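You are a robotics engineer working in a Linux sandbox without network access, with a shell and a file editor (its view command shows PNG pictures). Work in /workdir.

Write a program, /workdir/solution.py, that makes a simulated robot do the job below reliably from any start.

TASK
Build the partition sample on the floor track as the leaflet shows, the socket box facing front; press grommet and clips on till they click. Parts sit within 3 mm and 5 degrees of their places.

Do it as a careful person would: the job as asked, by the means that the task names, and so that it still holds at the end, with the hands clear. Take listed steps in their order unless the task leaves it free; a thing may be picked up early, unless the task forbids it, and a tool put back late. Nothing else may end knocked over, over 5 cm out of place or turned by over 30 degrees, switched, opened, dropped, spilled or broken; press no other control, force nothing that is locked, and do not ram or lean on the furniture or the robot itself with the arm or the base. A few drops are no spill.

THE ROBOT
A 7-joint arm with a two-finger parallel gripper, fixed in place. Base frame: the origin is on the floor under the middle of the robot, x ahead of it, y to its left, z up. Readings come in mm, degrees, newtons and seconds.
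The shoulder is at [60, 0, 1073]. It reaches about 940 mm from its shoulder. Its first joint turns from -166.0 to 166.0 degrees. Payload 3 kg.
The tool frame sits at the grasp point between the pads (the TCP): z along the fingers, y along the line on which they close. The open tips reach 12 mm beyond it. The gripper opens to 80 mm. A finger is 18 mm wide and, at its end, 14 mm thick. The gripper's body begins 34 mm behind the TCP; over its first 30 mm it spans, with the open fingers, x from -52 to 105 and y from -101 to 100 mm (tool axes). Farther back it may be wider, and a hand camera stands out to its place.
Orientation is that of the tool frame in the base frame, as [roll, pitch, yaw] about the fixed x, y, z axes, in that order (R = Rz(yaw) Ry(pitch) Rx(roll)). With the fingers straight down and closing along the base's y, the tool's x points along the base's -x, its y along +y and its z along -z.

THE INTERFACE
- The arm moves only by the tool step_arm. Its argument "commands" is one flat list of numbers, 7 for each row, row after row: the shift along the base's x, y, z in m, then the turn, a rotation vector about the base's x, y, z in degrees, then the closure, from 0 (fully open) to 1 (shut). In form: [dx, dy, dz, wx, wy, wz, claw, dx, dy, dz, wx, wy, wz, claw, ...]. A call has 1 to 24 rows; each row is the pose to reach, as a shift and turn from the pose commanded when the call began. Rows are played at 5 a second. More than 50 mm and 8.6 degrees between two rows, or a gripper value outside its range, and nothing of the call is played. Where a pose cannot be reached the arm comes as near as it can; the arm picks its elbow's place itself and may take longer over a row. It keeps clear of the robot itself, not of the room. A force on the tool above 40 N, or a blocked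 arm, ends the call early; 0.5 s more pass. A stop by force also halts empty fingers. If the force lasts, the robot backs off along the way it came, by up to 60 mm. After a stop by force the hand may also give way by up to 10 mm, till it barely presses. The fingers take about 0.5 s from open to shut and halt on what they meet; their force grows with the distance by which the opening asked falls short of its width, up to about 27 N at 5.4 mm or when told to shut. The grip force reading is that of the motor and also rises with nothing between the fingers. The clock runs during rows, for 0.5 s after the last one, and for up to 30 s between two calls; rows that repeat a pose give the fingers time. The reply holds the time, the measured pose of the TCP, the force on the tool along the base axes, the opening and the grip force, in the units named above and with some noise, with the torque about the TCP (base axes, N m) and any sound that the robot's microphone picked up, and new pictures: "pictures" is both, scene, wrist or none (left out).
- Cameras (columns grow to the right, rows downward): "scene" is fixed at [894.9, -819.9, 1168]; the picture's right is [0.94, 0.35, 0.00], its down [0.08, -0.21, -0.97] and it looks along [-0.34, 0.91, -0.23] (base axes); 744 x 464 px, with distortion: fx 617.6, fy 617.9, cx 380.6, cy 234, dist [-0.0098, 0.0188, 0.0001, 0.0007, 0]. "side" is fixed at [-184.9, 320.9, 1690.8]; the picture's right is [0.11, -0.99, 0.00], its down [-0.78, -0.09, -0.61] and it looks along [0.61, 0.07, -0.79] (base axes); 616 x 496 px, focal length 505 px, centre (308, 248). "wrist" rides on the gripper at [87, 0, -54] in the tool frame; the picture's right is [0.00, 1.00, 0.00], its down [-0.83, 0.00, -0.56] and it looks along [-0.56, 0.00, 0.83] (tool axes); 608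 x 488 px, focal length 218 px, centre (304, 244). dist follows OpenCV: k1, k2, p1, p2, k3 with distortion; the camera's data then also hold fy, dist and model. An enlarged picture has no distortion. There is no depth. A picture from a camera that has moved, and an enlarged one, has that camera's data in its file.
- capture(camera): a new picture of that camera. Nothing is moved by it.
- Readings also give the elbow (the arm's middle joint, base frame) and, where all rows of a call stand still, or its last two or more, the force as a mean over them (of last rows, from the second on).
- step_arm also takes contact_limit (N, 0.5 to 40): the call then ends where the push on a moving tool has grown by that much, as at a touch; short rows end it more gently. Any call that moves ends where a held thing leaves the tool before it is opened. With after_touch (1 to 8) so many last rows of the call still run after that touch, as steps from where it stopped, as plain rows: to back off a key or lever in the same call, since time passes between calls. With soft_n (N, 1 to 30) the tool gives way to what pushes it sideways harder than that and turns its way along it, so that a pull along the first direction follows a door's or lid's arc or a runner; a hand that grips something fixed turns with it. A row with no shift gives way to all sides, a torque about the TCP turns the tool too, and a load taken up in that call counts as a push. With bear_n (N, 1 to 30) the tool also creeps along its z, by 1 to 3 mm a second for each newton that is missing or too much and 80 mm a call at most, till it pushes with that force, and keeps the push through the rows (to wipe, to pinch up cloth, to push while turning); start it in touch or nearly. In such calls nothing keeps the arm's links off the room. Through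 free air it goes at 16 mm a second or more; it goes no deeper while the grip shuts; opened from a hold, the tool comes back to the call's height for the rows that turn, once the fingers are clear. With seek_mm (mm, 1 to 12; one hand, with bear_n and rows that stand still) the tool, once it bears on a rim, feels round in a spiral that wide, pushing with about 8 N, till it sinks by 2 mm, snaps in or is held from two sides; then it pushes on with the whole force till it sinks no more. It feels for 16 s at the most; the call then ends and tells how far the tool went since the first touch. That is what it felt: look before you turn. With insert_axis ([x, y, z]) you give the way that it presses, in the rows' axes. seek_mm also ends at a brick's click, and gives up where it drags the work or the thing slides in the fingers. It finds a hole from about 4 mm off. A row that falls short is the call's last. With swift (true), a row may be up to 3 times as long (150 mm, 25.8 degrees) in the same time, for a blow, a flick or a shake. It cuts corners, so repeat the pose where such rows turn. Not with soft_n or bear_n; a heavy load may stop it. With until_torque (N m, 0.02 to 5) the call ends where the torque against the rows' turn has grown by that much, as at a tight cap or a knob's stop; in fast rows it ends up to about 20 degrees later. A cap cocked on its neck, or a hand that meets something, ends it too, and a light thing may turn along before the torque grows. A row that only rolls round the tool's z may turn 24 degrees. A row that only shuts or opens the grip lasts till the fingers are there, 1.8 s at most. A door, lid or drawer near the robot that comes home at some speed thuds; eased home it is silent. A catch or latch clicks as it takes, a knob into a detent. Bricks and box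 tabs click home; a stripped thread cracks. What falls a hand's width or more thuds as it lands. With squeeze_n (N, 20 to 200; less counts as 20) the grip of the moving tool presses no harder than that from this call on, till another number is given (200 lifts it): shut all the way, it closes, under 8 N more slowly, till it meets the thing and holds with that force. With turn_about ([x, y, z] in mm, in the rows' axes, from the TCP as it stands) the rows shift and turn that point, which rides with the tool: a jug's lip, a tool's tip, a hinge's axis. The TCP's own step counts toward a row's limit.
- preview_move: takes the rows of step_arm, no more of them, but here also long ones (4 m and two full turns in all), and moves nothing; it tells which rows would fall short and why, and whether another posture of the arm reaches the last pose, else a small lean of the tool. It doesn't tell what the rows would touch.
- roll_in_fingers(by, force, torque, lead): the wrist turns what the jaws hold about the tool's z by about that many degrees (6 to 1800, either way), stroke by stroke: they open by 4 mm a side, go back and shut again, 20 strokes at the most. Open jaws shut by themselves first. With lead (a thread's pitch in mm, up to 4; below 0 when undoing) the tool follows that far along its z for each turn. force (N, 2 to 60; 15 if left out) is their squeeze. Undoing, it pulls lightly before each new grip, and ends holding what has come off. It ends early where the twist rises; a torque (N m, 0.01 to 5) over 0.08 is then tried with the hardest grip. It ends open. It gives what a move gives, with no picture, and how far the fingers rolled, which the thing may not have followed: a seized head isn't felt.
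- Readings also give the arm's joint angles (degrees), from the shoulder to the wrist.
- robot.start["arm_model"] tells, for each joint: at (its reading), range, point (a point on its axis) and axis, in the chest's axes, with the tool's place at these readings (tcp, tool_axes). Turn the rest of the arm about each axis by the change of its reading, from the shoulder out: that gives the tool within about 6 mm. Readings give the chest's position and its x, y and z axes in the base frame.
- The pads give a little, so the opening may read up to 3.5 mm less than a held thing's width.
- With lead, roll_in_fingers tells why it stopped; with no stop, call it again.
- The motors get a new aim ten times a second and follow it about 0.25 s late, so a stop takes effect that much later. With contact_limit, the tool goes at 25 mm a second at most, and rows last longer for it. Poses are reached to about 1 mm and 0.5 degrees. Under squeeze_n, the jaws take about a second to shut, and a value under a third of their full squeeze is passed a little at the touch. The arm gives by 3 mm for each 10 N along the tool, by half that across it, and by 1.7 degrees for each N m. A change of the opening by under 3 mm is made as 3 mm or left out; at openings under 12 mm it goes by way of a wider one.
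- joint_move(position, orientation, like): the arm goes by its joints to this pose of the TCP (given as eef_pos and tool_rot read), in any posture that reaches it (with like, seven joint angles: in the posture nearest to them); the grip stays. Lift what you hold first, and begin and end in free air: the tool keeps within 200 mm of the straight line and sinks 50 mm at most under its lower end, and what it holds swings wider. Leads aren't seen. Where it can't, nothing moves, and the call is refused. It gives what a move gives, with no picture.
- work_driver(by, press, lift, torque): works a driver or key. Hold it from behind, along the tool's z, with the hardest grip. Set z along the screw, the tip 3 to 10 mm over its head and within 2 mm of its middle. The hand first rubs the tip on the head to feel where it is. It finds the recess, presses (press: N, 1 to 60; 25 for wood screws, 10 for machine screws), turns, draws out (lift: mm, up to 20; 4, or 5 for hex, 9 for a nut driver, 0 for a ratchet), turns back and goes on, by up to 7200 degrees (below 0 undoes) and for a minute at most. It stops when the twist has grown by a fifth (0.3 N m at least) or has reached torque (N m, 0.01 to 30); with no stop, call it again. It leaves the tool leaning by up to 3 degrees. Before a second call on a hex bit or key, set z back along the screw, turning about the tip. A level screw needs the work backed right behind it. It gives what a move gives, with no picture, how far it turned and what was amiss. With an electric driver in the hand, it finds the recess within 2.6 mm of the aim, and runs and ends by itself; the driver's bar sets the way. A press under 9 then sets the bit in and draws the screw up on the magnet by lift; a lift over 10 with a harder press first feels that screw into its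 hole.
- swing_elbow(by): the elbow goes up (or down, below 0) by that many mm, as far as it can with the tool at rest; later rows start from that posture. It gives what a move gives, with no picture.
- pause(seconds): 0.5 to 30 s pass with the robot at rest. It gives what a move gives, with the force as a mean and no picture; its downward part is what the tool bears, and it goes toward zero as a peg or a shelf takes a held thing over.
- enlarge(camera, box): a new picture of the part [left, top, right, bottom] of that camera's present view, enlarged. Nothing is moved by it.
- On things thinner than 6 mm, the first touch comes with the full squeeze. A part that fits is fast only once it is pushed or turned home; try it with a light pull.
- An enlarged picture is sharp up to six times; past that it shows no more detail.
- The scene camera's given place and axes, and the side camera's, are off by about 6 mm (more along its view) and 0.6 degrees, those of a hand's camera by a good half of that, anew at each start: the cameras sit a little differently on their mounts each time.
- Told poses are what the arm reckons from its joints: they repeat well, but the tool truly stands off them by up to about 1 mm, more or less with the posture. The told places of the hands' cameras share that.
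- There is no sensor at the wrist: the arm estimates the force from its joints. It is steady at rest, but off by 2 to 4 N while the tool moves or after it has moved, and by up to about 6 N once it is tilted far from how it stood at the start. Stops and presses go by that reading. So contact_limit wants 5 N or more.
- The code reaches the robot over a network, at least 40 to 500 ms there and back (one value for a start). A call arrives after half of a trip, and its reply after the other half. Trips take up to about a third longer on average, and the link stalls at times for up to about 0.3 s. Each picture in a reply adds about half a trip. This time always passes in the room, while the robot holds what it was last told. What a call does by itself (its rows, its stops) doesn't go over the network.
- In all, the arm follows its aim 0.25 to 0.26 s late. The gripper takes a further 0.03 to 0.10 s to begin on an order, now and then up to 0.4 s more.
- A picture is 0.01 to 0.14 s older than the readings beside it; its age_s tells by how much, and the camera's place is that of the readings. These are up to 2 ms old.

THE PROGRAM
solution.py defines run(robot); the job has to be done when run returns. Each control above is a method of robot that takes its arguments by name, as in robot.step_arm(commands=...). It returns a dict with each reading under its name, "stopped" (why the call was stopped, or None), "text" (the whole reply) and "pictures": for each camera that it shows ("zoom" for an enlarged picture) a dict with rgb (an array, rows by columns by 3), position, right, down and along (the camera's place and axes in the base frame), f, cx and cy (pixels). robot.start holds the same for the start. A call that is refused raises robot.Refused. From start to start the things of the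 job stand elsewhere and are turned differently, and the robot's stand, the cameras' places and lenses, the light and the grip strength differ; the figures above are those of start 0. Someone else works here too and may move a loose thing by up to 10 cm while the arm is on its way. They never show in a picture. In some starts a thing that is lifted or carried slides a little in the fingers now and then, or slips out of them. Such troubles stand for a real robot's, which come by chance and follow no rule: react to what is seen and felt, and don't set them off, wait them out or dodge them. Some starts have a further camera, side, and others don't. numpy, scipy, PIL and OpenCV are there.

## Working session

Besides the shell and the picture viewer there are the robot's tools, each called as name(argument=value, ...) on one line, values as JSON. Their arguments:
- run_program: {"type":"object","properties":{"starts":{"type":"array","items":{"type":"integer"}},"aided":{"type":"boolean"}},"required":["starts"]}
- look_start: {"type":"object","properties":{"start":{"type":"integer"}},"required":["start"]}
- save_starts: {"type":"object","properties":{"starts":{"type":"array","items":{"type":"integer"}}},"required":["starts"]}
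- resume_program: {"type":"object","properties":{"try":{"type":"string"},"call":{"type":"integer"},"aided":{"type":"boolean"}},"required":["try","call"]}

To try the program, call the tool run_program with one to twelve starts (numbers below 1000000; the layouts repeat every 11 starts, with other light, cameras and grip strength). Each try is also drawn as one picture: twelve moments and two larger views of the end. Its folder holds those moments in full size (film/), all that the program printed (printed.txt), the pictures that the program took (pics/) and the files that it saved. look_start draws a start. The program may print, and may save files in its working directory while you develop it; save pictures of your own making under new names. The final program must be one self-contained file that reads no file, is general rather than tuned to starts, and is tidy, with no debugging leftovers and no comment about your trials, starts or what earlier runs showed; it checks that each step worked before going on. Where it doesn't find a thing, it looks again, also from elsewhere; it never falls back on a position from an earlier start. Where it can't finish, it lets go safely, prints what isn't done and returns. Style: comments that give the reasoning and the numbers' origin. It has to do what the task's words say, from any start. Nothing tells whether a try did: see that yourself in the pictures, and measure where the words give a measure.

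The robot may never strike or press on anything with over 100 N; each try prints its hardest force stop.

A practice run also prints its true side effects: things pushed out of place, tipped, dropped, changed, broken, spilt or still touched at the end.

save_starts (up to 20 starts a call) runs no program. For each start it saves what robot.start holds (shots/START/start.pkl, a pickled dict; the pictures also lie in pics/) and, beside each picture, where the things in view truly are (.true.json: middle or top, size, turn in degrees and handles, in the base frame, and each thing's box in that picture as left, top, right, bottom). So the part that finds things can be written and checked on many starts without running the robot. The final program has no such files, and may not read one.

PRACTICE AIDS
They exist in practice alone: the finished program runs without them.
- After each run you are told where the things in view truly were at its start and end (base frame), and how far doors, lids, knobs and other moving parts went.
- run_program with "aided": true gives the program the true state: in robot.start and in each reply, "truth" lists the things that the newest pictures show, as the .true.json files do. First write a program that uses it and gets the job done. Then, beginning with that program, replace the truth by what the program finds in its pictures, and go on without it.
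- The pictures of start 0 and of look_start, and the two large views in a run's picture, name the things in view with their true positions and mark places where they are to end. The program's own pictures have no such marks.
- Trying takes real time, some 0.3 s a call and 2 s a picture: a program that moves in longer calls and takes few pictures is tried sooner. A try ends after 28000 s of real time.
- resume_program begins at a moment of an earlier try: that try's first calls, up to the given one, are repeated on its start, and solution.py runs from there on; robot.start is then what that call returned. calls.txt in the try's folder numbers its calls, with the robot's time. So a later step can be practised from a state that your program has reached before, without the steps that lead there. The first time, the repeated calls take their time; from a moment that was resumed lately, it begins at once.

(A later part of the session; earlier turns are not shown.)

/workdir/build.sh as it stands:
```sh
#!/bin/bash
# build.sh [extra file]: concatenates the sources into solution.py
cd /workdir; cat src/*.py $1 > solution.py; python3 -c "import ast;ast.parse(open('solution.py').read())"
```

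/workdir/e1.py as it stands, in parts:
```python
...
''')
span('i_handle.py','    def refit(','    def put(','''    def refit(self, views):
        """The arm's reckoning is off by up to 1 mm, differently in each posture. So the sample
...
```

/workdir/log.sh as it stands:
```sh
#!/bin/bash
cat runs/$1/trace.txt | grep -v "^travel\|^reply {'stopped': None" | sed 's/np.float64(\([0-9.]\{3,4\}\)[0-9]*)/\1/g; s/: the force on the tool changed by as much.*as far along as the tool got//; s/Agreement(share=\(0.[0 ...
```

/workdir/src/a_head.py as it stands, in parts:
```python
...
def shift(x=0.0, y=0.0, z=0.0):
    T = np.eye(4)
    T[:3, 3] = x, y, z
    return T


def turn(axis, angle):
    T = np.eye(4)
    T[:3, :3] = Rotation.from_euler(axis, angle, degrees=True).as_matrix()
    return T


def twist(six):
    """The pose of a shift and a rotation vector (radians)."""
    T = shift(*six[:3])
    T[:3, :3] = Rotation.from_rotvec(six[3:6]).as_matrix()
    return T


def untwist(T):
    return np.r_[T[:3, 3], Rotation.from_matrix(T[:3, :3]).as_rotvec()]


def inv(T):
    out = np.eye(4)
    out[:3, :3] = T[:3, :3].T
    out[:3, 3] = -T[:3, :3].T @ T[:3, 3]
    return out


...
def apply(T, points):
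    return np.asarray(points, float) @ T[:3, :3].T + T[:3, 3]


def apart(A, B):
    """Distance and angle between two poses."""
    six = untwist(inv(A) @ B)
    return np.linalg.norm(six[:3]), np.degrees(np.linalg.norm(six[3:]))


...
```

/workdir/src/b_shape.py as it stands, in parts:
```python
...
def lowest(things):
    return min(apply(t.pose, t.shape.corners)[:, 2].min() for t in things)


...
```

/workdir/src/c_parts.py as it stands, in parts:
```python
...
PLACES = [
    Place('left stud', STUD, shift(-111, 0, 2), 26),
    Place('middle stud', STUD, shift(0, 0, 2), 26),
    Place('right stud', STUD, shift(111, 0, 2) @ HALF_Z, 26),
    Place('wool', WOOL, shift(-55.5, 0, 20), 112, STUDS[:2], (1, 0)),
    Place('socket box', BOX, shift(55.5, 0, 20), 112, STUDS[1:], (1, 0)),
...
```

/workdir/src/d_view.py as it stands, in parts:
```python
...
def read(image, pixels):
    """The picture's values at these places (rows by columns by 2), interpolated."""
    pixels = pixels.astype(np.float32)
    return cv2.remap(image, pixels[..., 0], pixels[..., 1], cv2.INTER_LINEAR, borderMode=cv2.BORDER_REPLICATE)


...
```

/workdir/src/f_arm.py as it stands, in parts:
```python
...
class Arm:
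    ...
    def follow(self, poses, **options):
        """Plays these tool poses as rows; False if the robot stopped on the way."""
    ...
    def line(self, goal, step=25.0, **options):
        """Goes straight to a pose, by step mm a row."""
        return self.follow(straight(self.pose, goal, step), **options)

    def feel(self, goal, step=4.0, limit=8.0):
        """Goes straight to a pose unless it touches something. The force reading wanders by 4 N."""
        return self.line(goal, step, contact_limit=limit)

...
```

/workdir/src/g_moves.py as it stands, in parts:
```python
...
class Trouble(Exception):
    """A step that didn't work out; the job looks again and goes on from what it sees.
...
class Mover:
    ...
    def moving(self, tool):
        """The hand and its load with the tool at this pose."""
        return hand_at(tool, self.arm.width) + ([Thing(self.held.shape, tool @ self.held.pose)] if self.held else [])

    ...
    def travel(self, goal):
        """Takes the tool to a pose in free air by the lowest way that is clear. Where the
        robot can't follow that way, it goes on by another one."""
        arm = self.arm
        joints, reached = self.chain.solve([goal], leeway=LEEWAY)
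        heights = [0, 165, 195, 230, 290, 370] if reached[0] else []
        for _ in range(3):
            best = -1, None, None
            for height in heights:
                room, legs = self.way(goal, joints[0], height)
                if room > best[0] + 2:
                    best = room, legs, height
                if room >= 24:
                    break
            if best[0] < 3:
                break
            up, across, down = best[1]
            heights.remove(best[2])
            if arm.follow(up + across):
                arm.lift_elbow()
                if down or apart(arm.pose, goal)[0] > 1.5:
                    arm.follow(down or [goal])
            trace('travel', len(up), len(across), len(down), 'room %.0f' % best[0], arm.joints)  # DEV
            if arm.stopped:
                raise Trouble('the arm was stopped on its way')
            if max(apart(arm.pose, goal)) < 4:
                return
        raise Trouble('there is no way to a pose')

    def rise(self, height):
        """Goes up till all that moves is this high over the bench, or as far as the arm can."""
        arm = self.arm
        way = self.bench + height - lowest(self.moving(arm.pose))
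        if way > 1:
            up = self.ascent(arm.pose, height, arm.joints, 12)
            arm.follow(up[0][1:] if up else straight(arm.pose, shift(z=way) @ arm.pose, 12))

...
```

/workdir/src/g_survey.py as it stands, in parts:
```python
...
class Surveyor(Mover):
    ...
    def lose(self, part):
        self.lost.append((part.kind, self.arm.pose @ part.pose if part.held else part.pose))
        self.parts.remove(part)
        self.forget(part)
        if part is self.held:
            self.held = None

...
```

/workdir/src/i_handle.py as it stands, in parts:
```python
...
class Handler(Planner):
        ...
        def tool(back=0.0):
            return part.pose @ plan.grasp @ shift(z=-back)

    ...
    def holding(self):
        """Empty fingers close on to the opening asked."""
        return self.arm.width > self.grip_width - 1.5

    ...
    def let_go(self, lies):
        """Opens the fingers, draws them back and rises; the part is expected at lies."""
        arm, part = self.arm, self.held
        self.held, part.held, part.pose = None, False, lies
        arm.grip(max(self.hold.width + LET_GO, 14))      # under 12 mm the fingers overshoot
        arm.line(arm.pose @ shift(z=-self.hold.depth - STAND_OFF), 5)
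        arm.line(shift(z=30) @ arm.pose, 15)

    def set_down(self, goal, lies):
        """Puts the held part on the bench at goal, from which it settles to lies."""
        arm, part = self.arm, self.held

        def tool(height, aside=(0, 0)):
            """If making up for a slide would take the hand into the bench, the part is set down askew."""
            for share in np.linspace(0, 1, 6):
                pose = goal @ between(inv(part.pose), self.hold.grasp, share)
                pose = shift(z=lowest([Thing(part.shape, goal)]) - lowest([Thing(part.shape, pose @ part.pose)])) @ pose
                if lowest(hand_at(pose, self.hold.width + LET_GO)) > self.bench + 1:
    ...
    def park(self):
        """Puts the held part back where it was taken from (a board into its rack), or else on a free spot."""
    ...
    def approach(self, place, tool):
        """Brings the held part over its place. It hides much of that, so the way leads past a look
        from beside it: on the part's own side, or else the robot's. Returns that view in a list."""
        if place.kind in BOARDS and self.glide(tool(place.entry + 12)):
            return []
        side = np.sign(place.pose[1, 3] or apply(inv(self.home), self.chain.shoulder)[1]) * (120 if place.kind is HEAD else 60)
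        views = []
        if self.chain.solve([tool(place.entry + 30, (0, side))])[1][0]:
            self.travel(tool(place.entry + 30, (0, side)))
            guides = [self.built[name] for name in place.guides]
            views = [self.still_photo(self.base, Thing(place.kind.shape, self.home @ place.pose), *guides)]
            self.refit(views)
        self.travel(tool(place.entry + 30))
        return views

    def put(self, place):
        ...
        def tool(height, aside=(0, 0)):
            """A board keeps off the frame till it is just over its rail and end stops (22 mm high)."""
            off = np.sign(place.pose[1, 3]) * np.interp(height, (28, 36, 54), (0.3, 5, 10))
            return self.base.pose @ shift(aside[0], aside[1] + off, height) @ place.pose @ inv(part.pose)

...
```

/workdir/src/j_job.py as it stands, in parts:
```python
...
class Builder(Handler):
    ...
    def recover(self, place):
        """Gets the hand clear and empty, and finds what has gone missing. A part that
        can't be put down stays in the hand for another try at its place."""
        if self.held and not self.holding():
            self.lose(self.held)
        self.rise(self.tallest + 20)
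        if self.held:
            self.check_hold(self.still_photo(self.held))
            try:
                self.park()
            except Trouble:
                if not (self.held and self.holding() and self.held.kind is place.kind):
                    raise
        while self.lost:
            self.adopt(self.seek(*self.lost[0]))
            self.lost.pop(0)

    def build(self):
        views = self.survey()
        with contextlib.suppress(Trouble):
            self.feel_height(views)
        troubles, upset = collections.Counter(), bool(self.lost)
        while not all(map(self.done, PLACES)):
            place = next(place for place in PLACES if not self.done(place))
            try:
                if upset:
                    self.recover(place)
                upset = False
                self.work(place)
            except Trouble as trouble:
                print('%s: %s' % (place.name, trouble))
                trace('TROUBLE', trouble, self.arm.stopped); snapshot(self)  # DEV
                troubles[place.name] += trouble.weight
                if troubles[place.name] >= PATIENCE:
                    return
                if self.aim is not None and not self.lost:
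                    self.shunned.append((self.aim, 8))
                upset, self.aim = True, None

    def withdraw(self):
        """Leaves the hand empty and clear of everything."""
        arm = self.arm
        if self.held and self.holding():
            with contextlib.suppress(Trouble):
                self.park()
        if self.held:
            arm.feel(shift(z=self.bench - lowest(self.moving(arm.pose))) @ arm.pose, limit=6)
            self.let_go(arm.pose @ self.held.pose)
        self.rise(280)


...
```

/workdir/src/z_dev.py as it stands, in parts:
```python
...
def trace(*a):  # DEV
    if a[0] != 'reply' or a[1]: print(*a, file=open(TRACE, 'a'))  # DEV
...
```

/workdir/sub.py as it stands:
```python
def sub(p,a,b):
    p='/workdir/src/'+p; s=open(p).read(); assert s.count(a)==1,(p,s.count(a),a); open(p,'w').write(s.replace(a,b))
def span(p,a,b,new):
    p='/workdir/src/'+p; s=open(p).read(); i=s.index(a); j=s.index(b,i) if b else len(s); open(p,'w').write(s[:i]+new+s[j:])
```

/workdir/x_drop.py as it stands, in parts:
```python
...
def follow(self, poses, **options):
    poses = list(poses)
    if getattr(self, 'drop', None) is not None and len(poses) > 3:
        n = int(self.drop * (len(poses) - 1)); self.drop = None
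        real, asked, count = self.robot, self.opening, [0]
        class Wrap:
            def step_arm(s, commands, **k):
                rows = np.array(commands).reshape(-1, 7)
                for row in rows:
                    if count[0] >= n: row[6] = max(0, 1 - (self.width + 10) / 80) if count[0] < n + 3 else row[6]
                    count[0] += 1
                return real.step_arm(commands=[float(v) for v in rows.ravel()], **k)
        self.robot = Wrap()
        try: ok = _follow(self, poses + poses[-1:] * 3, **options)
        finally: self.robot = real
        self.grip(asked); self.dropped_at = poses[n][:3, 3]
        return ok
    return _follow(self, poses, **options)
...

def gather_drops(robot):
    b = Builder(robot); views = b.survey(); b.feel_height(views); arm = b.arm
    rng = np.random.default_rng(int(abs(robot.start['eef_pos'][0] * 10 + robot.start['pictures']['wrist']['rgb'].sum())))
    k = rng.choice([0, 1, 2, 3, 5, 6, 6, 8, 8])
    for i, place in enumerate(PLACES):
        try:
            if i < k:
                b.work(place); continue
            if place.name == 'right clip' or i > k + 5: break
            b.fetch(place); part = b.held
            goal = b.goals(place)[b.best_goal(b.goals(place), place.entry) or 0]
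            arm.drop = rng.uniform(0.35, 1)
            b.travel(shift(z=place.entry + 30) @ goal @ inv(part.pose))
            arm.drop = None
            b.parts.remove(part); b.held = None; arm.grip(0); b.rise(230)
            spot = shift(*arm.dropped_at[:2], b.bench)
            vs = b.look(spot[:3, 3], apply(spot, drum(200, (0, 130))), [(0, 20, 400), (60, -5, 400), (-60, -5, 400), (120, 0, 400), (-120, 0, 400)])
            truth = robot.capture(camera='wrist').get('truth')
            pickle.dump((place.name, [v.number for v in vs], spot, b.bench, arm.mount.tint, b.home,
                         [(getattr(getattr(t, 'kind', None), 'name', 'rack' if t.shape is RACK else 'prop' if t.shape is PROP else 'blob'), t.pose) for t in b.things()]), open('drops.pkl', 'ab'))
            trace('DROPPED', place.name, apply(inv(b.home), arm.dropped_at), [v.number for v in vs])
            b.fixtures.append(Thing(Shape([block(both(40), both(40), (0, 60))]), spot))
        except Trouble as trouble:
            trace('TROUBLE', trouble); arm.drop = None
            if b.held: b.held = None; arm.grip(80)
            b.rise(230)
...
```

```bash
cd /workdir && grep -n "^press\|TROUBLE" runs/037_start86/trace.txt | cut -c1-170 | sed -n '1,60p' | awk 'NR%1==0' | grep -v "None [0-9]$" ; echo; for s in 85 87 88 89 90; do echo == $s; grep "TROUBLE\|SLID\|MEASURED" runs/037_start$s/trace.txt | cut -c1-130; done; grep -h "^press" runs/037_start86/trace.txt | cut -c1-100 | tail -32 | head -24
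```

```text
98:TROUBLE the stud did not come away stopped in row 6: the held thing left the tool; the commanded pose is now the measured one
239:TROUBLE the grommet is not where it was None
351:TROUBLE the arm was stopped on its way stopped in row 8: the held thing left the tool; the commanded pose is now the measured one
371:TROUBLE the arm was stopped on its way stopped in row 9: the held thing left the tool; the commanded pose is now the measured one
391:TROUBLE the arm was stopped on its way stopped in row 8: the held thing left the tool; the commanded pose is now the measured one
424:TROUBLE the arm was stopped on its way stopped in row 20: the held thing left the tool; the commanded pose is now the measured one
486:press left clip over home 0.21 [ 1.9 -0.8 -0.9] stopped in row 1: the force on the tool passed its limit at 40 N (the readings are from after the stop); the commanded

== 85
MEASURED green board [-0.03 -0.06  0.  ] 0.10713048757014004 Agreement(share=0.8757735083333668, count=614, offered=750) [78, 79, 
MEASURED pink board [0.67 0.28 0.  ] 0.4120228310663897 Agreement(share=0.9579470814627524, count=358, offered=608) [86, 87, 88]
MEASURED right clip [-0.38  0.5   1.54] 0.16925892888312447 Agreement(share=0.86991732680675, count=594, offered=612) [115, 116, 1
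== 87
MEASURED green board [-0.72 -0.12  0.  ] 0.08998737458319239 Agreement(share=0.8587458214387721, count=615, offered=750) [78, 79, 
MEASURED pink board [0.06 0.47 0.  ] 1.240871346752162 Agreement(share=0.9448013417230181, count=376, offered=606) [86, 87, 88]
== 88
TROUBLE the stud did not come away stopped in row 6: the held thing left the tool; the commanded pose is now the measured one
hold green board [-0.15  0.09  5.12  0.    1.07 -0.23] 0.90 75 87 12.2 SLID 0 [0.78 0.77 0.77]
MEASURED green board [-0.92 -0.08  0.07] 0.2190139537817523 Agreement(share=0.8407054997990777, count=649, offered=785) [89, 90, 9
MEASURED pink board [-0.49 -0.03  0.6 ] 0.3282840071331046 Agreement(share=0.957419807670554, count=202, offered=636) [97, 98, 99]
== 89
TROUBLE the stud did not come away stopped in row 6: the held thing left the tool; the commanded pose is now the measured one
TROUBLE the box did not come away stopped in row 6: the held thing left the tool; the commanded pose is now the measured one
MEASURED green board [ 0.1  -0.17  0.23] 0.09564270160516067 Agreement(share=0.7959137837361828, count=619, offered=756) [105, 106
MEASURED pink board [0.03 0.41 0.  ] 1.2838093165493543 Agreement(share=0.7600849483104618, count=381, offered=613) [113, 114, 115
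== 90
TROUBLE the box is not where it was None
MEASURED green board [-0.37  0.04  0.  ] 0.05933881741782224 Agreement(share=0.8898936743550091, count=614, offered=749) [86, 87, 
MEASURED pink board [0.28 0.1  0.39] 0.27344312612260135 Agreement(share=0.9616346559278783, count=380, offered=617) [94, 95, 96]
MEASURED left clip [0.33 0.06 1.79] 0.22756989862887417 Agreement(share=0.895021038671309, count=586, offered=603) [109, 110, 111]
press grommet over home 2.55 [1.9 1.3 0. ] None 0
press grommet over home 0.95 [1.6 1.3 1.1] None 0
press grommet over home 0.95 [1.1 0.6 4.5] None 0
press grommet over home 0.85 [ 0.5 -0.3  8.6] None 0
press grommet over home 1.05 [ 0.4 -1.5 12.4] None 0
press grommet over home 0.95 [-0.6 -1.4 15.8] None 0
press grommet over home 0.15 [-1.4 -3.  19.2] None 1
press left clip over home 1.91 [ 2.  -1.3 -0.9] None 1
press left clip over home 1.31 [ 1.4 -0.5  2.5] None 1
press left clip over home 1.31 [ 1.1 -1.3  6. ] None 1
press left clip over home 1.21 [ 1.2 -0.7  9.5] None 1
press left clip over home 1.21 [ 0.6 -2.  13.4] None 1
press left clip over home 1.21 [ 1.6 -3.7 17.4] None 1
press left clip over home 1.11 [ 0.1 -4.7 21.2] None 1
press left clip over home 0.21 [ 1.9 -0.8 -0.9] stopped in row 1: the force on the tool passed its l
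press right clip over home 2.28 [ 2.2 -0.1  0.2] None 2
press right clip over home 1.18 [ 3.4 -0.1  1. ] None 2
press right clip over home 1.08 [ 2.9 -0.7  4.3] None 2
press right clip over home 1.08 [ 1.9 -1.8  9. ] None 2
press right clip over home 1.08 [ 1.2 -2.3 13.5] None 2
press right clip over home 1.18 [ 0.6 -3.4 17. ] None 2
press right clip over home 0.08 [-1.4 -3.6 21.3] None 3
```

```bash
cd /workdir && python3 - <<'E'
from sub import *
sub('j_job.py',"""                print('%s: %s' % (place.name, trouble))
""","""                slipped = self.held and not self.holding()
                print('%s: %s' % (place.name, 'the %s slipped out' % self.held.kind.name if slipped else trouble))
""")
s=open('x_drop.py').read(); s=s[:s.index('def gather_drops')]
s+='''
FRACTIONS = %s
_glide = Handler.glide
def glide(self, goal):
    f = FRACTIONS.pop(self.held.kind.name, None)
    self.arm.drop = f
    ok = _glide(self, goal); self.arm.drop = None
    if f is not None:
        trace('DROPPED', apply(inv(self.home), self.arm.dropped_at))
        raise Trouble('dropped')
    return ok
Handler.glide = glide
PLACES[:] = PLACES[8:10]
'''
open('x_glide.tpl','w').write(s)
E
cat > glide.sh <<'E'
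#!/bin/bash
# glide.sh run:step green pink
python3 - <<P
open('/workdir/x_glide.py','w').write(open('/workdir/x_glide.tpl').read()%({'green board':$2,'pink board':$3},))
P
python3 mkres.py $1 x_glide.py
E
chmod +x glide.sh; ./glide.sh 037_start85:s8 0.35 0.35
```

```text
Traceback (most recent call last):
  File "/workdir/mkres.py", line 18, in <module>
    st=pickle.load(open(f'shots/{n}/start.pkl','rb')); w=st['pictures']['wrist']
                   ~~~~^^^^^^^^^^^^^^^^^^^^^^^^^^^^^
FileNotFoundError: [Errno 2] No such file or directory: 'shots/85/start.pkl'
```

save_starts(starts=[85,88])

```text
shots/85: start.pkl, pics/000_scene.true.json, pics/000_wrist.true.json, pics/000_side.true.json
shots/88: start.pkl, pics/000_scene.true.json, pics/000_wrist.true.json, pics/000_side.true.json
```

```bash
cd /workdir && ./glide.sh 037_start85:s8 0.35 0.35
```

```text
try 037_start85 call 367
```

resume_program(try="037_start85", call=367, aided=true)

```text
start 85: the program ran to its end; ended at 953 s after 224 calls; force stops 0; side effects: none; picture: runs/039_start85/film.png
truly, at the start (base frame, mm): steel stud middle [61.0, 555.0, 805.0], turned 177.0 degrees; steel stud middle [104.0, 661.0, 805.0], turned -25.0 degrees; steel stud middle [296.0, 797.0, 805.0], turned -134.0 degrees; wool slab middle [676.0, 240.0, 793.0], turned 118.0 degrees; blue socket box middle [668.0, 411.0, 782.0], turned 139.0 degrees; head track middle [211.0, 455.0, 757.0], turned 161.0 degrees; white conduit middle [527.0, 315.0, 793.0], turned -135.0 degrees; green plasterboard middle [115.0, 787.0, 815.0], turned -45.0 degrees; pink plasterboard middle [160.0, 832.0, 815.0], turned -45.0 degrees; black grommet middle [430.0, 653.0, 748.0], turned -130.0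 degrees; orange clip middle [525.0, 425.0, 751.0], turned -26.0 degrees; orange clip middle [575.0, 231.0, 751.0], turned 53.0 degrees
truly, at the end (base frame, mm): steel stud middle [340.0, 552.0, 825.0], turned -45.0 degrees; steel stud middle [261.0, 630.0, 825.0], turned -45.0 degrees; steel stud middle [418.0, 473.0, 825.0], turned 135.0 degrees; wool slab middle [301.0, 590.0, 831.0], turned 135.0 degrees; blue socket box middle [378.0, 512.0, 820.0], turned -45.0 degrees; head track middle [339.0, 552.0, 882.0], turned -45.0 degrees; white conduit middle [378.0, 512.0, 895.0], turned -112.0 degrees; green plasterboard middle [315.0, 528.0, 825.0], turned -45.0 degrees; pink plasterboard middle [363.0, 575.0, 825.0], turned -45.0 degrees; black grommet middle [378.0, 512.0, 893.0], turned -113.0 degrees; orange clip middle [525.0, 425.0, 751.0], turned -26.0 degrees; orange clip middle [575.0, 231.0, 751.0], turned 53.0 degrees; leaflet middle [608.0, 734.0, 873.0], turned -38.0 degrees
green board: the green board slipped out
pink board: the pink board slipped out
```

```bash
cd /workdir && R=$(ls runs | tail -1); ./log.sh $R 150 | grep "DROPPED\|TROUBLE\|examine\|offset\|^plan\|^detour"; ./glide.sh 037_start85:s8 0.6 0.6
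```

```text
plan green board cost 3.1 12.5 9.5 [ 0. -0. 136.5]
DROPPED [-252.1 -37.6 172.57]
TROUBLE dropped None
examine green board 0.84 [-268.64 -37.58 67.26] up [ 0.15 -0. 0.99] low -1.1 [8, 9]
detour green board cost 1.9 12.5 22.0 [ 1.03 -0. 124.8 ]
plan green board cost 9.0 12.5 12.0 [ -1.85 0. 136.88]
offset green board [-0.72 -0.02 0. ] 0.1849718937676219
plan pink board cost 6.0 12.5 9.5 [ 6.77 -0. 138.26]
DROPPED [-243.86 38.76 173.53]
TROUBLE dropped None
examine pink board 0.84 [-268.57 36.93 82.27] up [-0.03 0. 1. ] low 29.0 [31, 32]
detour pink board cost 1.5 12.5 22.0 [ 1.03 -0. 124.8 ]
plan pink board cost 6.8 12.5 9.5 [ -2.12 0. 137.25]
offset pink board [ 1.48 -0.19 0. ] 1.0155762580185952
try 037_start85 call 367
```

resume_program(try="037_start85", call=367, aided=true)

```text
start 85: the program ran to its end; ended at 695 s after 75 calls; force stops 10, the hardest at 59 N; side effects: none; picture: runs/040_start85/film.png
truly, at the start (base frame, mm): steel stud middle [61.0, 555.0, 805.0], turned 177.0 degrees; steel stud middle [104.0, 661.0, 805.0], turned -25.0 degrees; steel stud middle [296.0, 797.0, 805.0], turned -134.0 degrees; wool slab middle [676.0, 240.0, 793.0], turned 118.0 degrees; blue socket box middle [668.0, 411.0, 782.0], turned 139.0 degrees; head track middle [211.0, 455.0, 757.0], turned 161.0 degrees; white conduit middle [527.0, 315.0, 793.0], turned -135.0 degrees; green plasterboard middle [115.0, 787.0, 815.0], turned -45.0 degrees; pink plasterboard middle [160.0, 832.0, 815.0], turned -45.0 degrees; black grommet middle [430.0, 653.0, 748.0], turned -130.0 degrees; orange clip middle [525.0, 425.0, 751.0], turned -26.0 degrees; orange clip middle [575.0, 231.0, 751.0], turned 53.0 degrees
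truly, at the end (base frame, mm): steel stud middle [340.0, 552.0, 825.0], turned -45.0 degrees; steel stud middle [262.0, 630.0, 825.0], turned -45.0 degrees; steel stud middle [418.0, 473.0, 825.0], turned 135.0 degrees; wool slab middle [301.0, 590.0, 831.0], turned 135.0 degrees; blue socket box middle [378.0, 512.0, 820.0], turned -45.0 degrees; head track middle [339.0, 552.0, 882.0], turned -45.0 degrees; white conduit middle [377.0, 512.0, 895.0], turned -112.0 degrees; green plasterboard middle [149.0, 457.0, 807.0], turned -42.0 degrees; pink plasterboard middle [160.0, 832.0, 815.0], turned -45.0 degrees; black grommet middle [378.0, 512.0, 893.0], turned -113.0 degrees; orange clip middle [525.0, 425.0, 751.0], turned -26.0 degrees; orange clip middle [575.0, 231.0, 751.0], turned 53.0 degrees
green board: dropped
green board: the arm was stopped on its way
green board: the green board has slid too far in the fingers
green board: the green board has slid too far in the fingers
green board: the green board has slid too far in the fingers
green board: the green board has slid too far in the fingers
green board: the green board has slid too far in the fingers
green board: the green board has slid too far in the fingers
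green board: the green board has slid too far in the fingers
green board: the green board has slid too far in the fingers
not done: green board
not done: pink board
```

```bash
cd /workdir && R=$(ls runs | tail -1); ./log.sh $R 150 | grep "DROPPED\|TROUBLE\|examine\|offset\|^plan\|^detour"; ./glide.sh 037_start85:s8 0.85 0.85
```

```text
plan green board cost 3.1 12.5 9.5 [ 0. -0. 136.5]
DROPPED [-148.04 -37.49 172.16]
TROUBLE dropped None
TROUBLE the arm was stopped on its way stopped in row 1
TROUBLE the green board has slid too far in the fingers stopped in row 4: the force on the tool passed its limit at 48 N (the readings are from after 
TROUBLE the green board has slid too far in the fingers stopped in row 4: the force on the tool passed its limit at 49 N (the readings are from after 
TROUBLE the green board has slid too far in the fingers stopped in row 4: the force on the tool passed its limit at 59 N (the readings are from after 
TROUBLE the green board has slid too far in the fingers stopped in row 6: the force on the tool passed its limit at 43 N (the readings are from after 
TROUBLE the green board has slid too far in the fingers stopped in row 5: the force on the tool passed its limit at 46 N (the readings are from after 
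TROUBLE the green board has slid too far in the fingers stopped in row 11: the force on the tool passed its limit at 49 N (the readings are from after
TROUBLE the green board has slid too far in the fingers stopped in row 5: the force on the tool passed its limit at 54 N (the readings are from after 
TROUBLE the green board has slid too far in the fingers stopped in row 5: the force on the tool passed its limit at 48 N (the readings are from after 
try 037_start85 call 367
```

```bash
cd /workdir && cut -c1-200 runs/040_start85/trace.txt | grep -v "^reply {'stopped': None" | sed -n '1,40p' | cut -c1-210
```

```text
===== green board
plan green board cost 3.1 12.5 9.5 [  0.   -0.  136.5]
travel 0 16 0 room 25 [ 84.5  56.4   2.8  49.2  -2.1  74.6 -48.5]
confirm green board [ 0.12  0.08  0.33 -0.03 -0.17 -0.01] Agreement(share=0.9837505915410181, count=122, offered=122) 0.56 1
slide green board 69 70
confirm green board [ 0.07 -0.02  0.46 -0.02  0.15 -0.  ] Agreement(share=0.9797881779370867, count=118, offered=118) 0.59 2
grip green board 12.5 12.2 33.6 [-1.1 -0.7  3.1] off [-0.04  0.69 -0.06  0.19  0.35  0.15]
hold green board [ 0.02  0.25 -0.36  0.   -0.11 -0.11] 0.96 66 3 12.2  0 [0.94 0.94 0.94]
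DROPPED [-148.04  -37.49  172.16]
TROUBLE dropped None
hold green board [  0.79  -0.29  -1.69  -0.16 -18.82   1.02] 0.49 62 4 12.2 SLID 2 [0.3  0.3  0.34]
reply {'stopped': 'stopped in row 7: the force on the tool passed its limit at 40 N (the readings are from after the stop); the commanded pose is now the measured one', 'stopped in row 7': 'the force 
travel 4 13 9 room 25 [ 92.5  24.1   7.6  94.8 -14.8  77.5 -30.5]
===== green board
reply {'stopped': "stopped in row 1: the force on the tool changed by as much as was asked; the commanded pose now lies on the row's line, as far along as the tool got", 'stopped in row 1': "the force
TROUBLE the arm was stopped on its way stopped in row 1: the force on the tool changed by as much as was asked; the commanded pose now lies on the row's line, as far along as the tool got
hold green board [  8.71  -1.01 -13.67   0.06   5.17   0.63] 0.36 58 5 12.4 SLID 2 [0.06 0.04 0.2 ]
reply {'stopped': 'stopped in row 4: the force on the tool passed its limit at 48 N (the readings are from after the stop); the commanded pose is now the measured one', 'stopped in row 4': 'the force 
travel 0 3 7 room 25 [ 89.7  22.1   9.7  98.2 -13.   71.5 -32.4]
===== green board
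TROUBLE the green board has slid too far in the fingers stopped in row 4: the force on the tool passed its limit at 48 N (the readings are from after the stop); the commanded pose is now the measured 
hold green board [ 1.24 -0.75 -4.11 -0.01  0.65  0.82] 0.45 55 6 12.2 SLID 1 [0.28 0.34 0.31]
reply {'stopped': 'stopped in row 4: the force on the tool passed its limit at 49 N (the readings are from after the stop); the commanded pose is now the measured one', 'stopped in row 4': 'the force 
travel 0 6 7 room 25 [ 82.8   9.2   9.4 116.9 -12.   64.2 -39.2]
===== green board
TROUBLE the green board has slid too far in the fingers stopped in row 4: the force on the tool passed its limit at 49 N (the readings are from after the stop); the commanded pose is now the measured 
hold green board [ 7.14 -1.08 -5.38 -0.07 -5.88  1.23] 0.65 50 7 12.2 SLID 2 [0.45 0.48 0.48]
reply {'stopped': 'stopped in row 4: the force on the tool passed its limit at 59 N (the readings are from after the stop); the commanded pose is now the measured one', 'stopped in row 4': 'the force 
travel 1 6 7 room 25 [ 77.9   2.    8.4 128.3 -16.6  64.  -43. ]
===== green board
TROUBLE the green board has slid too far in the fingers stopped in row 4: the force on the tool passed its limit at 59 N (the readings are from after the stop); the commanded pose is now the measured 
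hold green board [ 0.86 -0.69 -0.83 -0.01  0.58 -0.31] 0.59 48 8 12.2  1 [0.51 0.53 0.41]
reply {'stopped': 'stopped in row 6: the force on the tool passed its limit at 43 N (the readings are from after the stop); the commanded pose is now the measured one', 'stopped in row 6': 'the force 
travel 2 29 9 room 25 [ 64.4  -7.8  10.2 145.6  31.5  36.8  91.7]
===== green board
TROUBLE the green board has slid too far in the fingers stopped in row 6: the force on the tool passed its limit at 43 N (the readings are from after the stop); the commanded pose is now the measured 
hold green board [ 3.33 -1.97 -5.54 -0.01  0.21  0.37] 0.53 42 9 12.4 SLID 1 [0.03 0.38 0.35]
reply {'stopped': 'stopped in row 5: the force on the tool passed its limit at 46 N (the readings are from after the stop); the commanded pose is now the measured one', 'stopped in row 5': 'the force 
travel 0 6 7 room 25 [ 66.1   3.3  18.4 136.4  27.5  31.7 103.5]
===== green board
```

View /workdir/runs/040_start85/film.png

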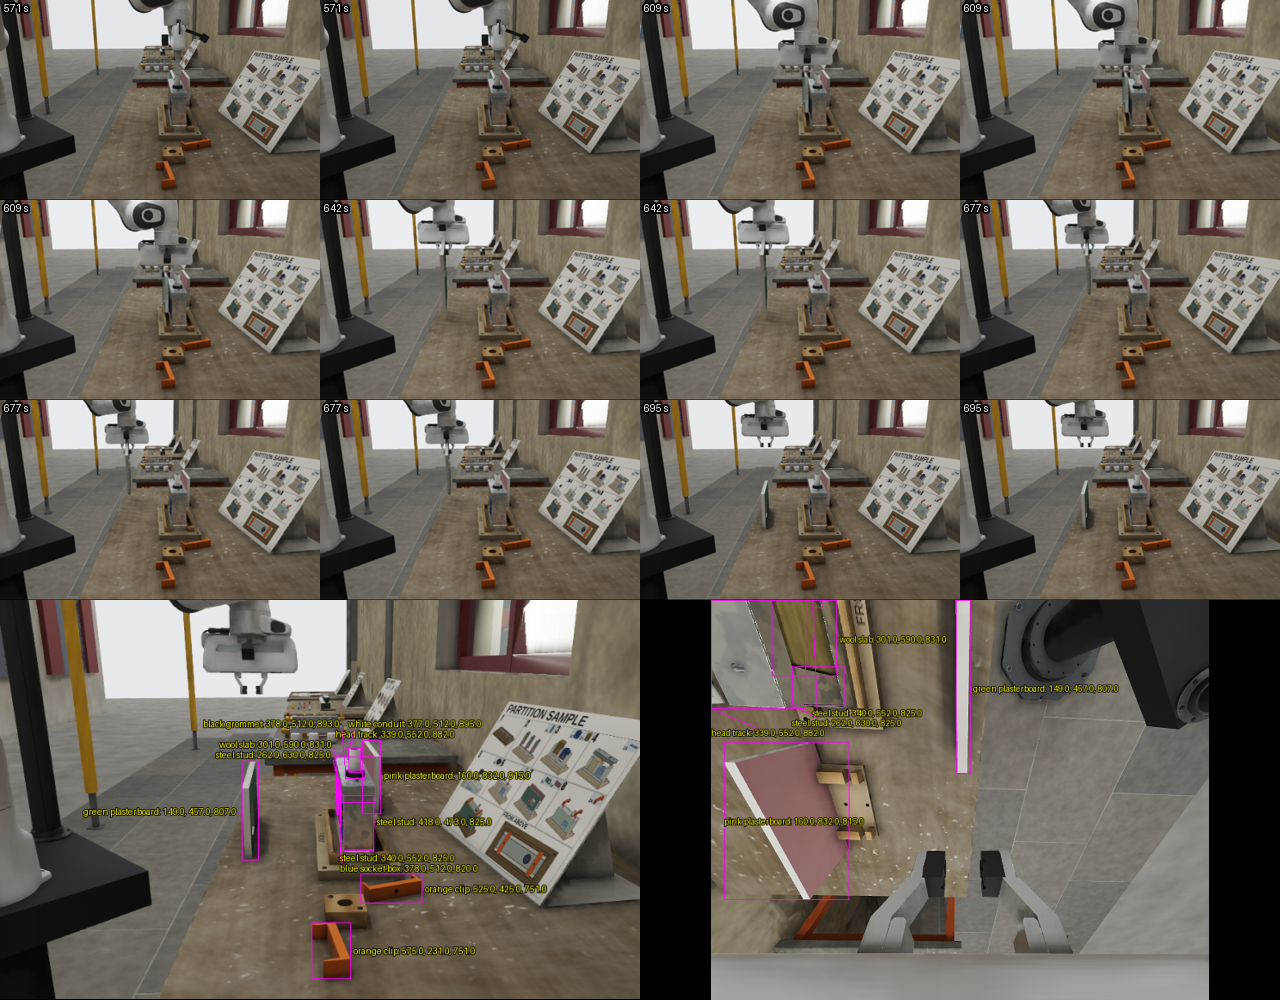

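```bash
cd /workdir && python3 - <<'E'
from sub import *
sub('g_moves.py',"""                if down or apart(arm.pose, goal)[0] > 1.5:
                    arm.follow(down or [goal])
""","""                if down or apart(arm.pose, goal)[0] > 1.5:
                    # A load may have swung in the fingers and hang lower than is thought.
                    arm.follow(down or [goal], **{'contact_limit': 10} if self.held else {})
""")
sub('i_handle.py',"self.glide(tool(place.entry + 12))","self.glide(tool(place.entry + 24))")
sub('i_handle.py',"np.interp(height, (28, 36, 54), (0.3, 5, 10))","np.interp(height, (28, 36), (0.3, 5))")
s=open('x_glide.tpl').read()
s=s.replace("try: ok = _follow(self, poses + poses[-1:] * 3, **options)","try: ok = _follow(self, poses[:n + 2] + poses[n + 1:n + 2] * 2, **options)")
open('x_glide.tpl','w').write(s)
E
./glide.sh 037_start85:s8 0.6 0.6
```

```text
try 037_start85 call 367
```

resume_program(try="037_start85", call=367, aided=true)

```text
start 85: the program ran to its end; ended at 959 s after 226 calls; force stops 0; side effects: none; picture: runs/041_start85/film.png
truly, at the start (base frame, mm): steel stud middle [61.0, 555.0, 805.0], turned 177.0 degrees; steel stud middle [104.0, 661.0, 805.0], turned -25.0 degrees; steel stud middle [296.0, 797.0, 805.0], turned -134.0 degrees; wool slab middle [676.0, 240.0, 793.0], turned 118.0 degrees; blue socket box middle [668.0, 411.0, 782.0], turned 139.0 degrees; head track middle [211.0, 455.0, 757.0], turned 161.0 degrees; white conduit middle [527.0, 315.0, 793.0], turned -135.0 degrees; green plasterboard middle [115.0, 787.0, 815.0], turned -45.0 degrees; pink plasterboard middle [160.0, 832.0, 815.0], turned -45.0 degrees; black grommet middle [430.0, 653.0, 748.0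], turned -130.0 degrees; orange clip middle [525.0, 425.0, 751.0], turned -26.0 degrees; orange clip middle [575.0, 231.0, 751.0], turned 53.0 degrees
truly, at the end (base frame, mm): steel stud middle [340.0, 552.0, 825.0], turned -45.0 degrees; steel stud middle [261.0, 630.0, 825.0], turned -45.0 degrees; steel stud middle [418.0, 473.0, 825.0], turned 135.0 degrees; wool slab middle [301.0, 590.0, 831.0], turned 135.0 degrees; blue socket box middle [378.0, 512.0, 820.0], turned -45.0 degrees; head track middle [339.0, 552.0, 882.0], turned -45.0 degrees; white conduit middle [377.0, 512.0, 895.0], turned -112.0 degrees; green plasterboard middle [315.0, 528.0, 825.0], turned -45.0 degrees; pink plasterboard middle [363.0, 576.0, 825.0], turned -45.0 degrees; black grommet middle [378.0, 512.0, 893.0], turned -113.0 degrees; orange clip middle [525.0, 425.0, 751.0], turned -26.0 degrees; orange clip middle [575.0, 231.0, 751.0], turned 53.0 degrees; leaflet middle [608.0, 734.0, 873.0], turned -38.0 degrees
green board: the green board slipped out
pink board: the pink board slipped out
```

```bash
cd /workdir && R=$(ls runs | tail -1); ./log.sh $R 150 | grep "DROPPED\|TROUBLE\|examine\|offset\|^plan\|^detour"; ./glide.sh 037_start85:s8 0.8 0.8
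```

```text
plan green board cost 3.1 12.5 9.5 [ 0. -0. 136.5]
DROPPED [-162.36 -37.29 183.54]
TROUBLE dropped None
examine green board 0.87 [-193.5 -35.87 75.99] up [ 0.22 -0. 0.97] low -0.5 [8, 9]
detour green board cost 2.2 12.5 22.0 [ 1.03 -0. 124.8 ]
plan green board cost 9.1 12.5 12.0 [ -1.85 0. 136.88]
offset green board [-0.76 -0.15 0. ] 0.2345985989513747
plan pink board cost 6.1 12.5 9.5 [ 6.77 -0. 138.26]
DROPPED [-155.39 38.43 185.18]
TROUBLE dropped None
examine pink board 0.91 [-184.42 38.8 84.23] up [0.06 0. 1. ] low 27.0 [32, 33]
detour pink board cost 1.6 12.5 22.0 [ 1.03 -0. 124.8 ]
plan pink board cost 6.5 12.5 9.5 [ -2.12 0. 137.25]
offset pink board [1.1 0.27 0. ] 0.3658929281249875
try 037_start85 call 367
```

```bash
cd /workdir && ./glide.sh 037_start85:s8 0.8 0.8
```

```text
try 037_start85 call 367
```

resume_program(try="037_start85", call=367, aided=true)

```text
start 85: the program ran to its end; ended at 874 s after 158 calls; force stops 0; side effects: none; picture: runs/042_start85/film.png
truly, at the start (base frame, mm): steel stud middle [61.0, 555.0, 805.0], turned 177.0 degrees; steel stud middle [104.0, 661.0, 805.0], turned -25.0 degrees; steel stud middle [296.0, 797.0, 805.0], turned -134.0 degrees; wool slab middle [676.0, 240.0, 793.0], turned 118.0 degrees; blue socket box middle [668.0, 411.0, 782.0], turned 139.0 degrees; head track middle [211.0, 455.0, 757.0], turned 161.0 degrees; white conduit middle [527.0, 315.0, 793.0], turned -135.0 degrees; green plasterboard middle [115.0, 787.0, 815.0], turned -45.0 degrees; pink plasterboard middle [160.0, 832.0, 815.0], turned -45.0 degrees; black grommet middle [430.0, 653.0, 748.0], turned -130.0 degrees; orange clip middle [525.0, 425.0, 751.0], turned -26.0 degrees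; orange clip middle [575.0, 231.0, 751.0], turned 53.0 degrees
truly, at the end (base frame, mm): steel stud middle [340.0, 552.0, 825.0], turned -45.0 degrees; steel stud middle [262.0, 630.0, 825.0], turned -45.0 degrees; steel stud middle [418.0, 473.0, 825.0], turned 135.0 degrees; wool slab middle [301.0, 590.0, 831.0], turned 135.0 degrees; blue socket box middle [378.0, 512.0, 820.0], turned -45.0 degrees; head track middle [339.0, 552.0, 882.0], turned -45.0 degrees; white conduit middle [378.0, 512.0, 895.0], turned -112.0 degrees; green plasterboard middle [316.0, 528.0, 825.0], turned -45.0 degrees; pink plasterboard middle [363.0, 575.0, 825.0], turned -45.0 degrees; black grommet middle [378.0, 513.0, 893.0], turned -113.0 degrees; orange clip middle [525.0, 425.0, 751.0], turned -26.0 degrees; orange clip middle [575.0, 231.0, 751.0], turned 53.0 degrees; leaflet middle [608.0, 734.0, 873.0], turned -38.0 degrees
green board: the green board slipped out
pink board: the pink board slipped out
```

```bash
cd /workdir && R=$(ls runs | tail -1); echo $R; ./log.sh $R 150 | grep "DROPPED\|TROUBLE\|examine\|offset\|^plan\|^detour"
```

```text
042_start85
plan green board cost 3.1 12.5 9.5 [ 0. -0. 136.5]
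DROPPED [-88.94 -37.31 183.66]
TROUBLE dropped None
examine green board 0.86 [-102.75 -37.92 86.68] up [ 0. -0. 1.] low 37.5 [8, 9]
plan green board cost 5.2 12.5 9.5 [ 4.35 0. 137.65]
offset green board [-0.94 0.06 0.18] 0.2226535543172235
plan pink board cost 6.1 12.5 9.5 [ 6.77 -0. 138.26]
DROPPED [-81.57 38.98 185.98]
TROUBLE dropped None
examine pink board 0.93 [-104.57 39.46 86.64] up [-0. -0. 1.] low 37.5 [25, 26]
plan pink board cost 4.9 12.5 9.5 [ 2.12 0. 137.25]
offset pink board [ 1.27 -0.02 0. ] 0.6440093399300343
```

```bash
cd /workdir && python3 - <<'E'
from sub import *
sub('i_handle.py',"""    def set_down(self, goal, lies):
""",'''    def abandon(self):
        """Lowers the held part till it touches and leaves it there, however it hangs."""
        arm, part = self.arm, self.held
        arm.feel(shift(z=self.bench - lowest(self.moving(arm.pose))) @ arm.pose, limit=6)
        self.let_go(arm.pose @ part.pose)
        self.lose(part)

    def set_down(self, goal, lies):
''')
sub('j_job.py',"""                if not (self.held and self.holding() and self.held.kind is place.kind):
                    raise
""","""                if self.holding() and self.arm.stopped:          # it has swung too far for the camera to follow
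                    self.abandon()
                elif not (self.holding() and self.held.kind is place.kind):
                    raise
""")
sub('i_handle.py',"        return self.arm.width > self.grip_width - 1.5","        return self.held is not None and self.arm.width > self.grip_width - 1.5")
span('j_job.py','        arm = self.arm\n        if self.held and self.holding():\n            with contextlib','        self.rise(280)','''        if self.holding():
            with contextlib.suppress(Trouble):
                self.park()
        if self.holding():
            self.abandon()
''')
s=open('x_glide.tpl').read()
s=s.replace("poses[:n + 2] + poses[n + 1:n + 2] * 2","poses + poses[-1:] * 3").replace("ok = _glide(self, goal);","ok = _glide(self, shift(z=-12 * (f is not None)) @ goal);")
open('x_swing.py','w').write(s%({'green board':0.6,'pink board':0.6},))
E
grep -n "holding()" src/*.py; sed -n '/def withdraw/,/^def run/p' src/j_job.py; python3 mkres.py 037_start85:s8 x_swing.py
```

```text
src/i_handle.py:120:        if not self.holding():
src/j_job.py:110:        if self.held and not self.holding():
src/j_job.py:118:                if self.holding() and self.arm.stopped:          # it has swung too far for the camera to follow
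src/j_job.py:120:                elif not (self.holding() and self.held.kind is place.kind):
src/j_job.py:139:                slipped = self.held and not self.holding()
src/j_job.py:151:        if self.holding():
src/j_job.py:154:        if self.holding():
    def withdraw(self):
        """Leaves the hand empty and clear of everything."""
        if self.holding():
            with contextlib.suppress(Trouble):
                self.park()
        if self.holding():
            self.abandon()
        self.rise(280)


def run(robot):
try 037_start85 call 367
```

resume_program(try="037_start85", call=367, aided=true)

```text
start 85: the program ran to its end; ended at 915 s after 187 calls; force stops 0; side effects: none; picture: runs/043_start85/film.png
truly, at the start (base frame, mm): steel stud middle [61.0, 555.0, 805.0], turned 177.0 degrees; steel stud middle [104.0, 661.0, 805.0], turned -25.0 degrees; steel stud middle [296.0, 797.0, 805.0], turned -134.0 degrees; wool slab middle [676.0, 240.0, 793.0], turned 118.0 degrees; blue socket box middle [668.0, 411.0, 782.0], turned 139.0 degrees; head track middle [211.0, 455.0, 757.0], turned 161.0 degrees; white conduit middle [527.0, 315.0, 793.0], turned -135.0 degrees; green plasterboard middle [115.0, 787.0, 815.0], turned -45.0 degrees; pink plasterboard middle [160.0, 832.0, 815.0], turned -45.0 degrees; black grommet middle [430.0, 653.0, 748.0], turned -130.0 degrees; orange clip middle [525.0, 425.0, 751.0], turned -26.0 degrees; orange clip middle [575.0, 231.0, 751.0], turned 53.0 degrees
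truly, at the end (base frame, mm): steel stud middle [340.0, 552.0, 825.0], turned -45.0 degrees; steel stud middle [262.0, 630.0, 825.0], turned -45.0 degrees; steel stud middle [418.0, 473.0, 825.0], turned 135.0 degrees; wool slab middle [301.0, 590.0, 831.0], turned 135.0 degrees; blue socket box middle [378.0, 512.0, 820.0], turned -45.0 degrees; head track middle [339.0, 552.0, 882.0], turned -45.0 degrees; white conduit middle [378.0, 512.0, 895.0], turned -112.0 degrees; green plasterboard middle [315.0, 529.0, 825.0], turned -45.0 degrees; pink plasterboard middle [362.0, 575.0, 825.0], turned -45.0 degrees; black grommet middle [378.0, 513.0, 893.0], turned -113.0 degrees; orange clip middle [525.0, 425.0, 751.0], turned -26.0 degrees; orange clip middle [575.0, 231.0, 751.0], turned 53.0 degrees; leaflet middle [608.0, 734.0, 873.0], turned -38.0 degrees
green board: the green board slipped out
pink board: the pink board slipped out
```

```bash
cd /workdir && R=$(ls runs | tail -1); echo $R; ./log.sh $R 130 | grep "DROPPED\|TROUBLE\|examine\|offset\|^plan\|^detour\|SLID\|stopped"
```

```text
043_start85
plan green board cost 3.1 12.5 9.5 [ 0. -0. 136.5]
DROPPED [-162.52 -37.33 172.47]
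TROUBLE dropped None
examine green board 0.84 [-198.82 -37.27 74.9 ] up [0.22 0. 0.98] low -1.1 [8, 9]
detour green board cost 2.2 12.5 22.0 [ 1.03 -0. 124.8 ]
plan green board cost 9.1 12.5 12.0 [ -1.85 0. 136.88]
offset green board [-0.96 0.05 0. ] 0.18353912918442228
plan pink board cost 6.0 12.5 12.0 [ -1.85 0. 136.88]
DROPPED [-150.48 38.89 172.18]
TROUBLE dropped None
examine pink board 0.91 [-167.91 39.6 84.77] up [ 0.06 -0. 1. ] low 27.5 [31, 32]
plan pink board cost 5.2 12.5 12.0 [ 4.2 -0. 136.11]
offset pink board [0.54 0.23 0. ] 0.37508948140329085
```

```bash
cd /workdir && cat > x_swing.py <<'E'

_put = Handler.put
ONCE = {'green board': 50, 'pink board': -35}
def put(self, place):
    a = ONCE.pop(place.name, None)
    if a:
        self.rise(260); arm = self.arm; was = arm.pose @ self.held.pose
        arm.line(arm.pose @ turn('y', a / 2), 5); real = arm.pose
        self.held.pose = twist(untwist(turn('y', -a))) @ self.held.pose
        raise Trouble('swung')
    _put(self, place)
Handler.put = put
PLACES[:] = PLACES[8:10]
E
python3 mkres.py 037_start85:s8 x_swing.py
```

```text
try 037_start85 call 367
```

resume_program(try="037_start85", call=367, aided=true)

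```text
start 85: the program ran to its end; ended at 942 s after 229 calls; force stops 0; side effects: none; picture: runs/044_start85/film.png
truly, at the start (base frame, mm): steel stud middle [61.0, 555.0, 805.0], turned 177.0 degrees; steel stud middle [104.0, 661.0, 805.0], turned -25.0 degrees; steel stud middle [296.0, 797.0, 805.0], turned -134.0 degrees; wool slab middle [676.0, 240.0, 793.0], turned 118.0 degrees; blue socket box middle [668.0, 411.0, 782.0], turned 139.0 degrees; head track middle [211.0, 455.0, 757.0], turned 161.0 degrees; white conduit middle [527.0, 315.0, 793.0], turned -135.0 degrees; green plasterboard middle [115.0, 787.0, 815.0], turned -45.0 degrees; pink plasterboard middle [160.0, 832.0, 815.0], turned -45.0 degrees; black grommet middle [430.0, 653.0, 748.0], turned -130.0 degrees; orange clip middle [525.0, 425.0, 751.0], turned -26.0 degrees; orange clip middle [575.0, 231.0, 751.0], turned 53.0 degrees
truly, at the end (base frame, mm): steel stud middle [340.0, 552.0, 825.0], turned -45.0 degrees; steel stud middle [262.0, 630.0, 825.0], turned -45.0 degrees; steel stud middle [418.0, 473.0, 825.0], turned 135.0 degrees; wool slab middle [301.0, 590.0, 831.0], turned 135.0 degrees; blue socket box middle [378.0, 512.0, 820.0], turned -45.0 degrees; head track middle [339.0, 552.0, 882.0], turned -45.0 degrees; white conduit middle [378.0, 512.0, 895.0], turned -112.0 degrees; green plasterboard middle [316.0, 528.0, 825.0], turned -45.0 degrees; pink plasterboard middle [363.0, 576.0, 825.0], turned -45.0 degrees; black grommet middle [378.0, 513.0, 893.0], turned -113.0 degrees; orange clip middle [525.0, 425.0, 751.0], turned -26.0 degrees; orange clip middle [575.0, 231.0, 751.0], turned 53.0 degrees; leaflet middle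 [608.0, 734.0, 873.0], turned -38.0 degrees
green board: swung
pink board: swung
```

```bash
cd /workdir && R=$(ls runs | tail -1); echo $R; ./log.sh $R 130 | grep "DROPPED\|TROUBLE\|examine\|offset\|^plan\|^detour\|SLID\|stopped\|^hold\|^set\|^lies" | head -50
```

```text
044_start85
plan green board cost 3.1 12.5 9.5 [ 0. -0. 136.5]
hold green board [ 0.01 0.4 -0.24 0. -0.07 0.04] 0.97 68 3 12.2 0 [0.96 0.96 0.96]
TROUBLE swung None
hold green board [ 6.08 0.24 -5.66 -0.41 31.78 -2.11] 0.60 52 4 12.2 SLID 2 [0.04 0.07 0.43]
hold green board [-1.28 -0.23 0.76 -0.05 10. 1.19] 0.79 58 5 12.2 SLID 1 [0.52 0.63 0.51]
reply {'stopped': "stopped in row 4"}
set down [-0.01 -0.31 7.09 -0.17 0.07 0.03] stopped in row 4 [-0.2 -2.2 2.9]
lies [-2.56 2.23 0.19 -0. -0. -0.29]
plan green board cost 3.0 12.5 9.5 [ 0. -0. 136.5]
hold green board [ 0.03 -0.01 -0.27 -0. -0.27 -0.17] 0.96 66 10 12.2 0 [0.94 0.94 0.94]
hold green board [-0.12 0.4 -0.65 0. 0.95 0.17] 0.92 68 11 12.2 0 [0.86 0.86 0.7 ]
hold green board [ 0.12 0.24 0.76 0. -0.79 -0.05] 0.84 66 12 12.2 1 [0.79 0.79 0.79]
offset green board [-1.39 0.06 0. ] 0.18923548348888866
plan pink board cost 5.9 12.5 9.5 [ 6.77 -0. 138.26]
hold pink board [ 0.15 0.31 -0.1 -0. -0.15 -0.2 ] 0.94 72 18 12.2 0 [0.92 0.92 0.81]
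TROUBLE swung None
hold pink board [-0. 0. -0. 0. -0. -0.] 0.00 0 19 12.2 0 [-0. -0. 0.47]
reply {'stopped': "stopped in row 7"}
reply {'stopped': "stopped in row 2"}
examine pink board 0.85 [-445.18 8.42 55.29] up [-0.05 0. 1. ] low -0.3 [24, 25]
detour pink board cost 9.2 12.5 22.0 [ 39.21 -0. 128.26]
hold pink board [-0.33 0.33 0.12 0. -0.11 0.1 ] 0.88 22 28 12.4 1 [0.86 0.86 0.48]
hold pink board [ 0.06 0.02 -0.23 -0. 0.24 0.02] 0.98 22 29 12.4 1 [0.96 0.96 0.95]
set down [ 0.24 0.53 -0.03 0.25 -0.07 -0.12] None [1.7 0.1 1.1]
lies [ 0.25 0.21 0.02 -0. 0. -0.01]
detour pink board cost 6.1 12.5 22.0 [ 7. 0. 128.]
hold pink board [ 0.15 -1.02 -0.3 -0. -0.2 0.05] 0.97 62 34 12.4 0 [0.94 0.94 0.87]
hold pink board [-0.01 0.15 0.04 0. -0.16 -0. ] 0.98 62 35 12.4 0 [0.97 0.97 0.97]
reply {'stopped': "stopped in row 7"}
hold pink board [ 0.06 0.03 -0.1 0. -0.11 0. ] 0.98 62 36 12.4 0 [0.97 0.97 0.97]
set down [ 0.66 -0.66 0.87 -0.2 0.24 0.02] None [-0.8 0.9 2.2]
lies [ 0.63 -1.12 0.14 -0. 0. -0.03]
plan pink board cost 8.6 12.5 12.0 [ -1.85 0. 136.88]
hold pink board [ 0.12 0.54 0.18 -0. -0.05 -0.09] 0.89 42 41 12.2 2 [0.87 0.87 0.87]
hold pink board [-0.09 -0.27 -0.03 0. 0.06 0.04] 0.96 42 42 12.2 2 [0.95 0.96 0.96]
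hold pink board [ 0.08 -0.12 0.12 -0. 0.21 -0.02] 0.95 42 43 12.2 0 [0.93 0.92 0.85]
offset pink board [0.27 0.2 0. ] 0.3008832174732668
```

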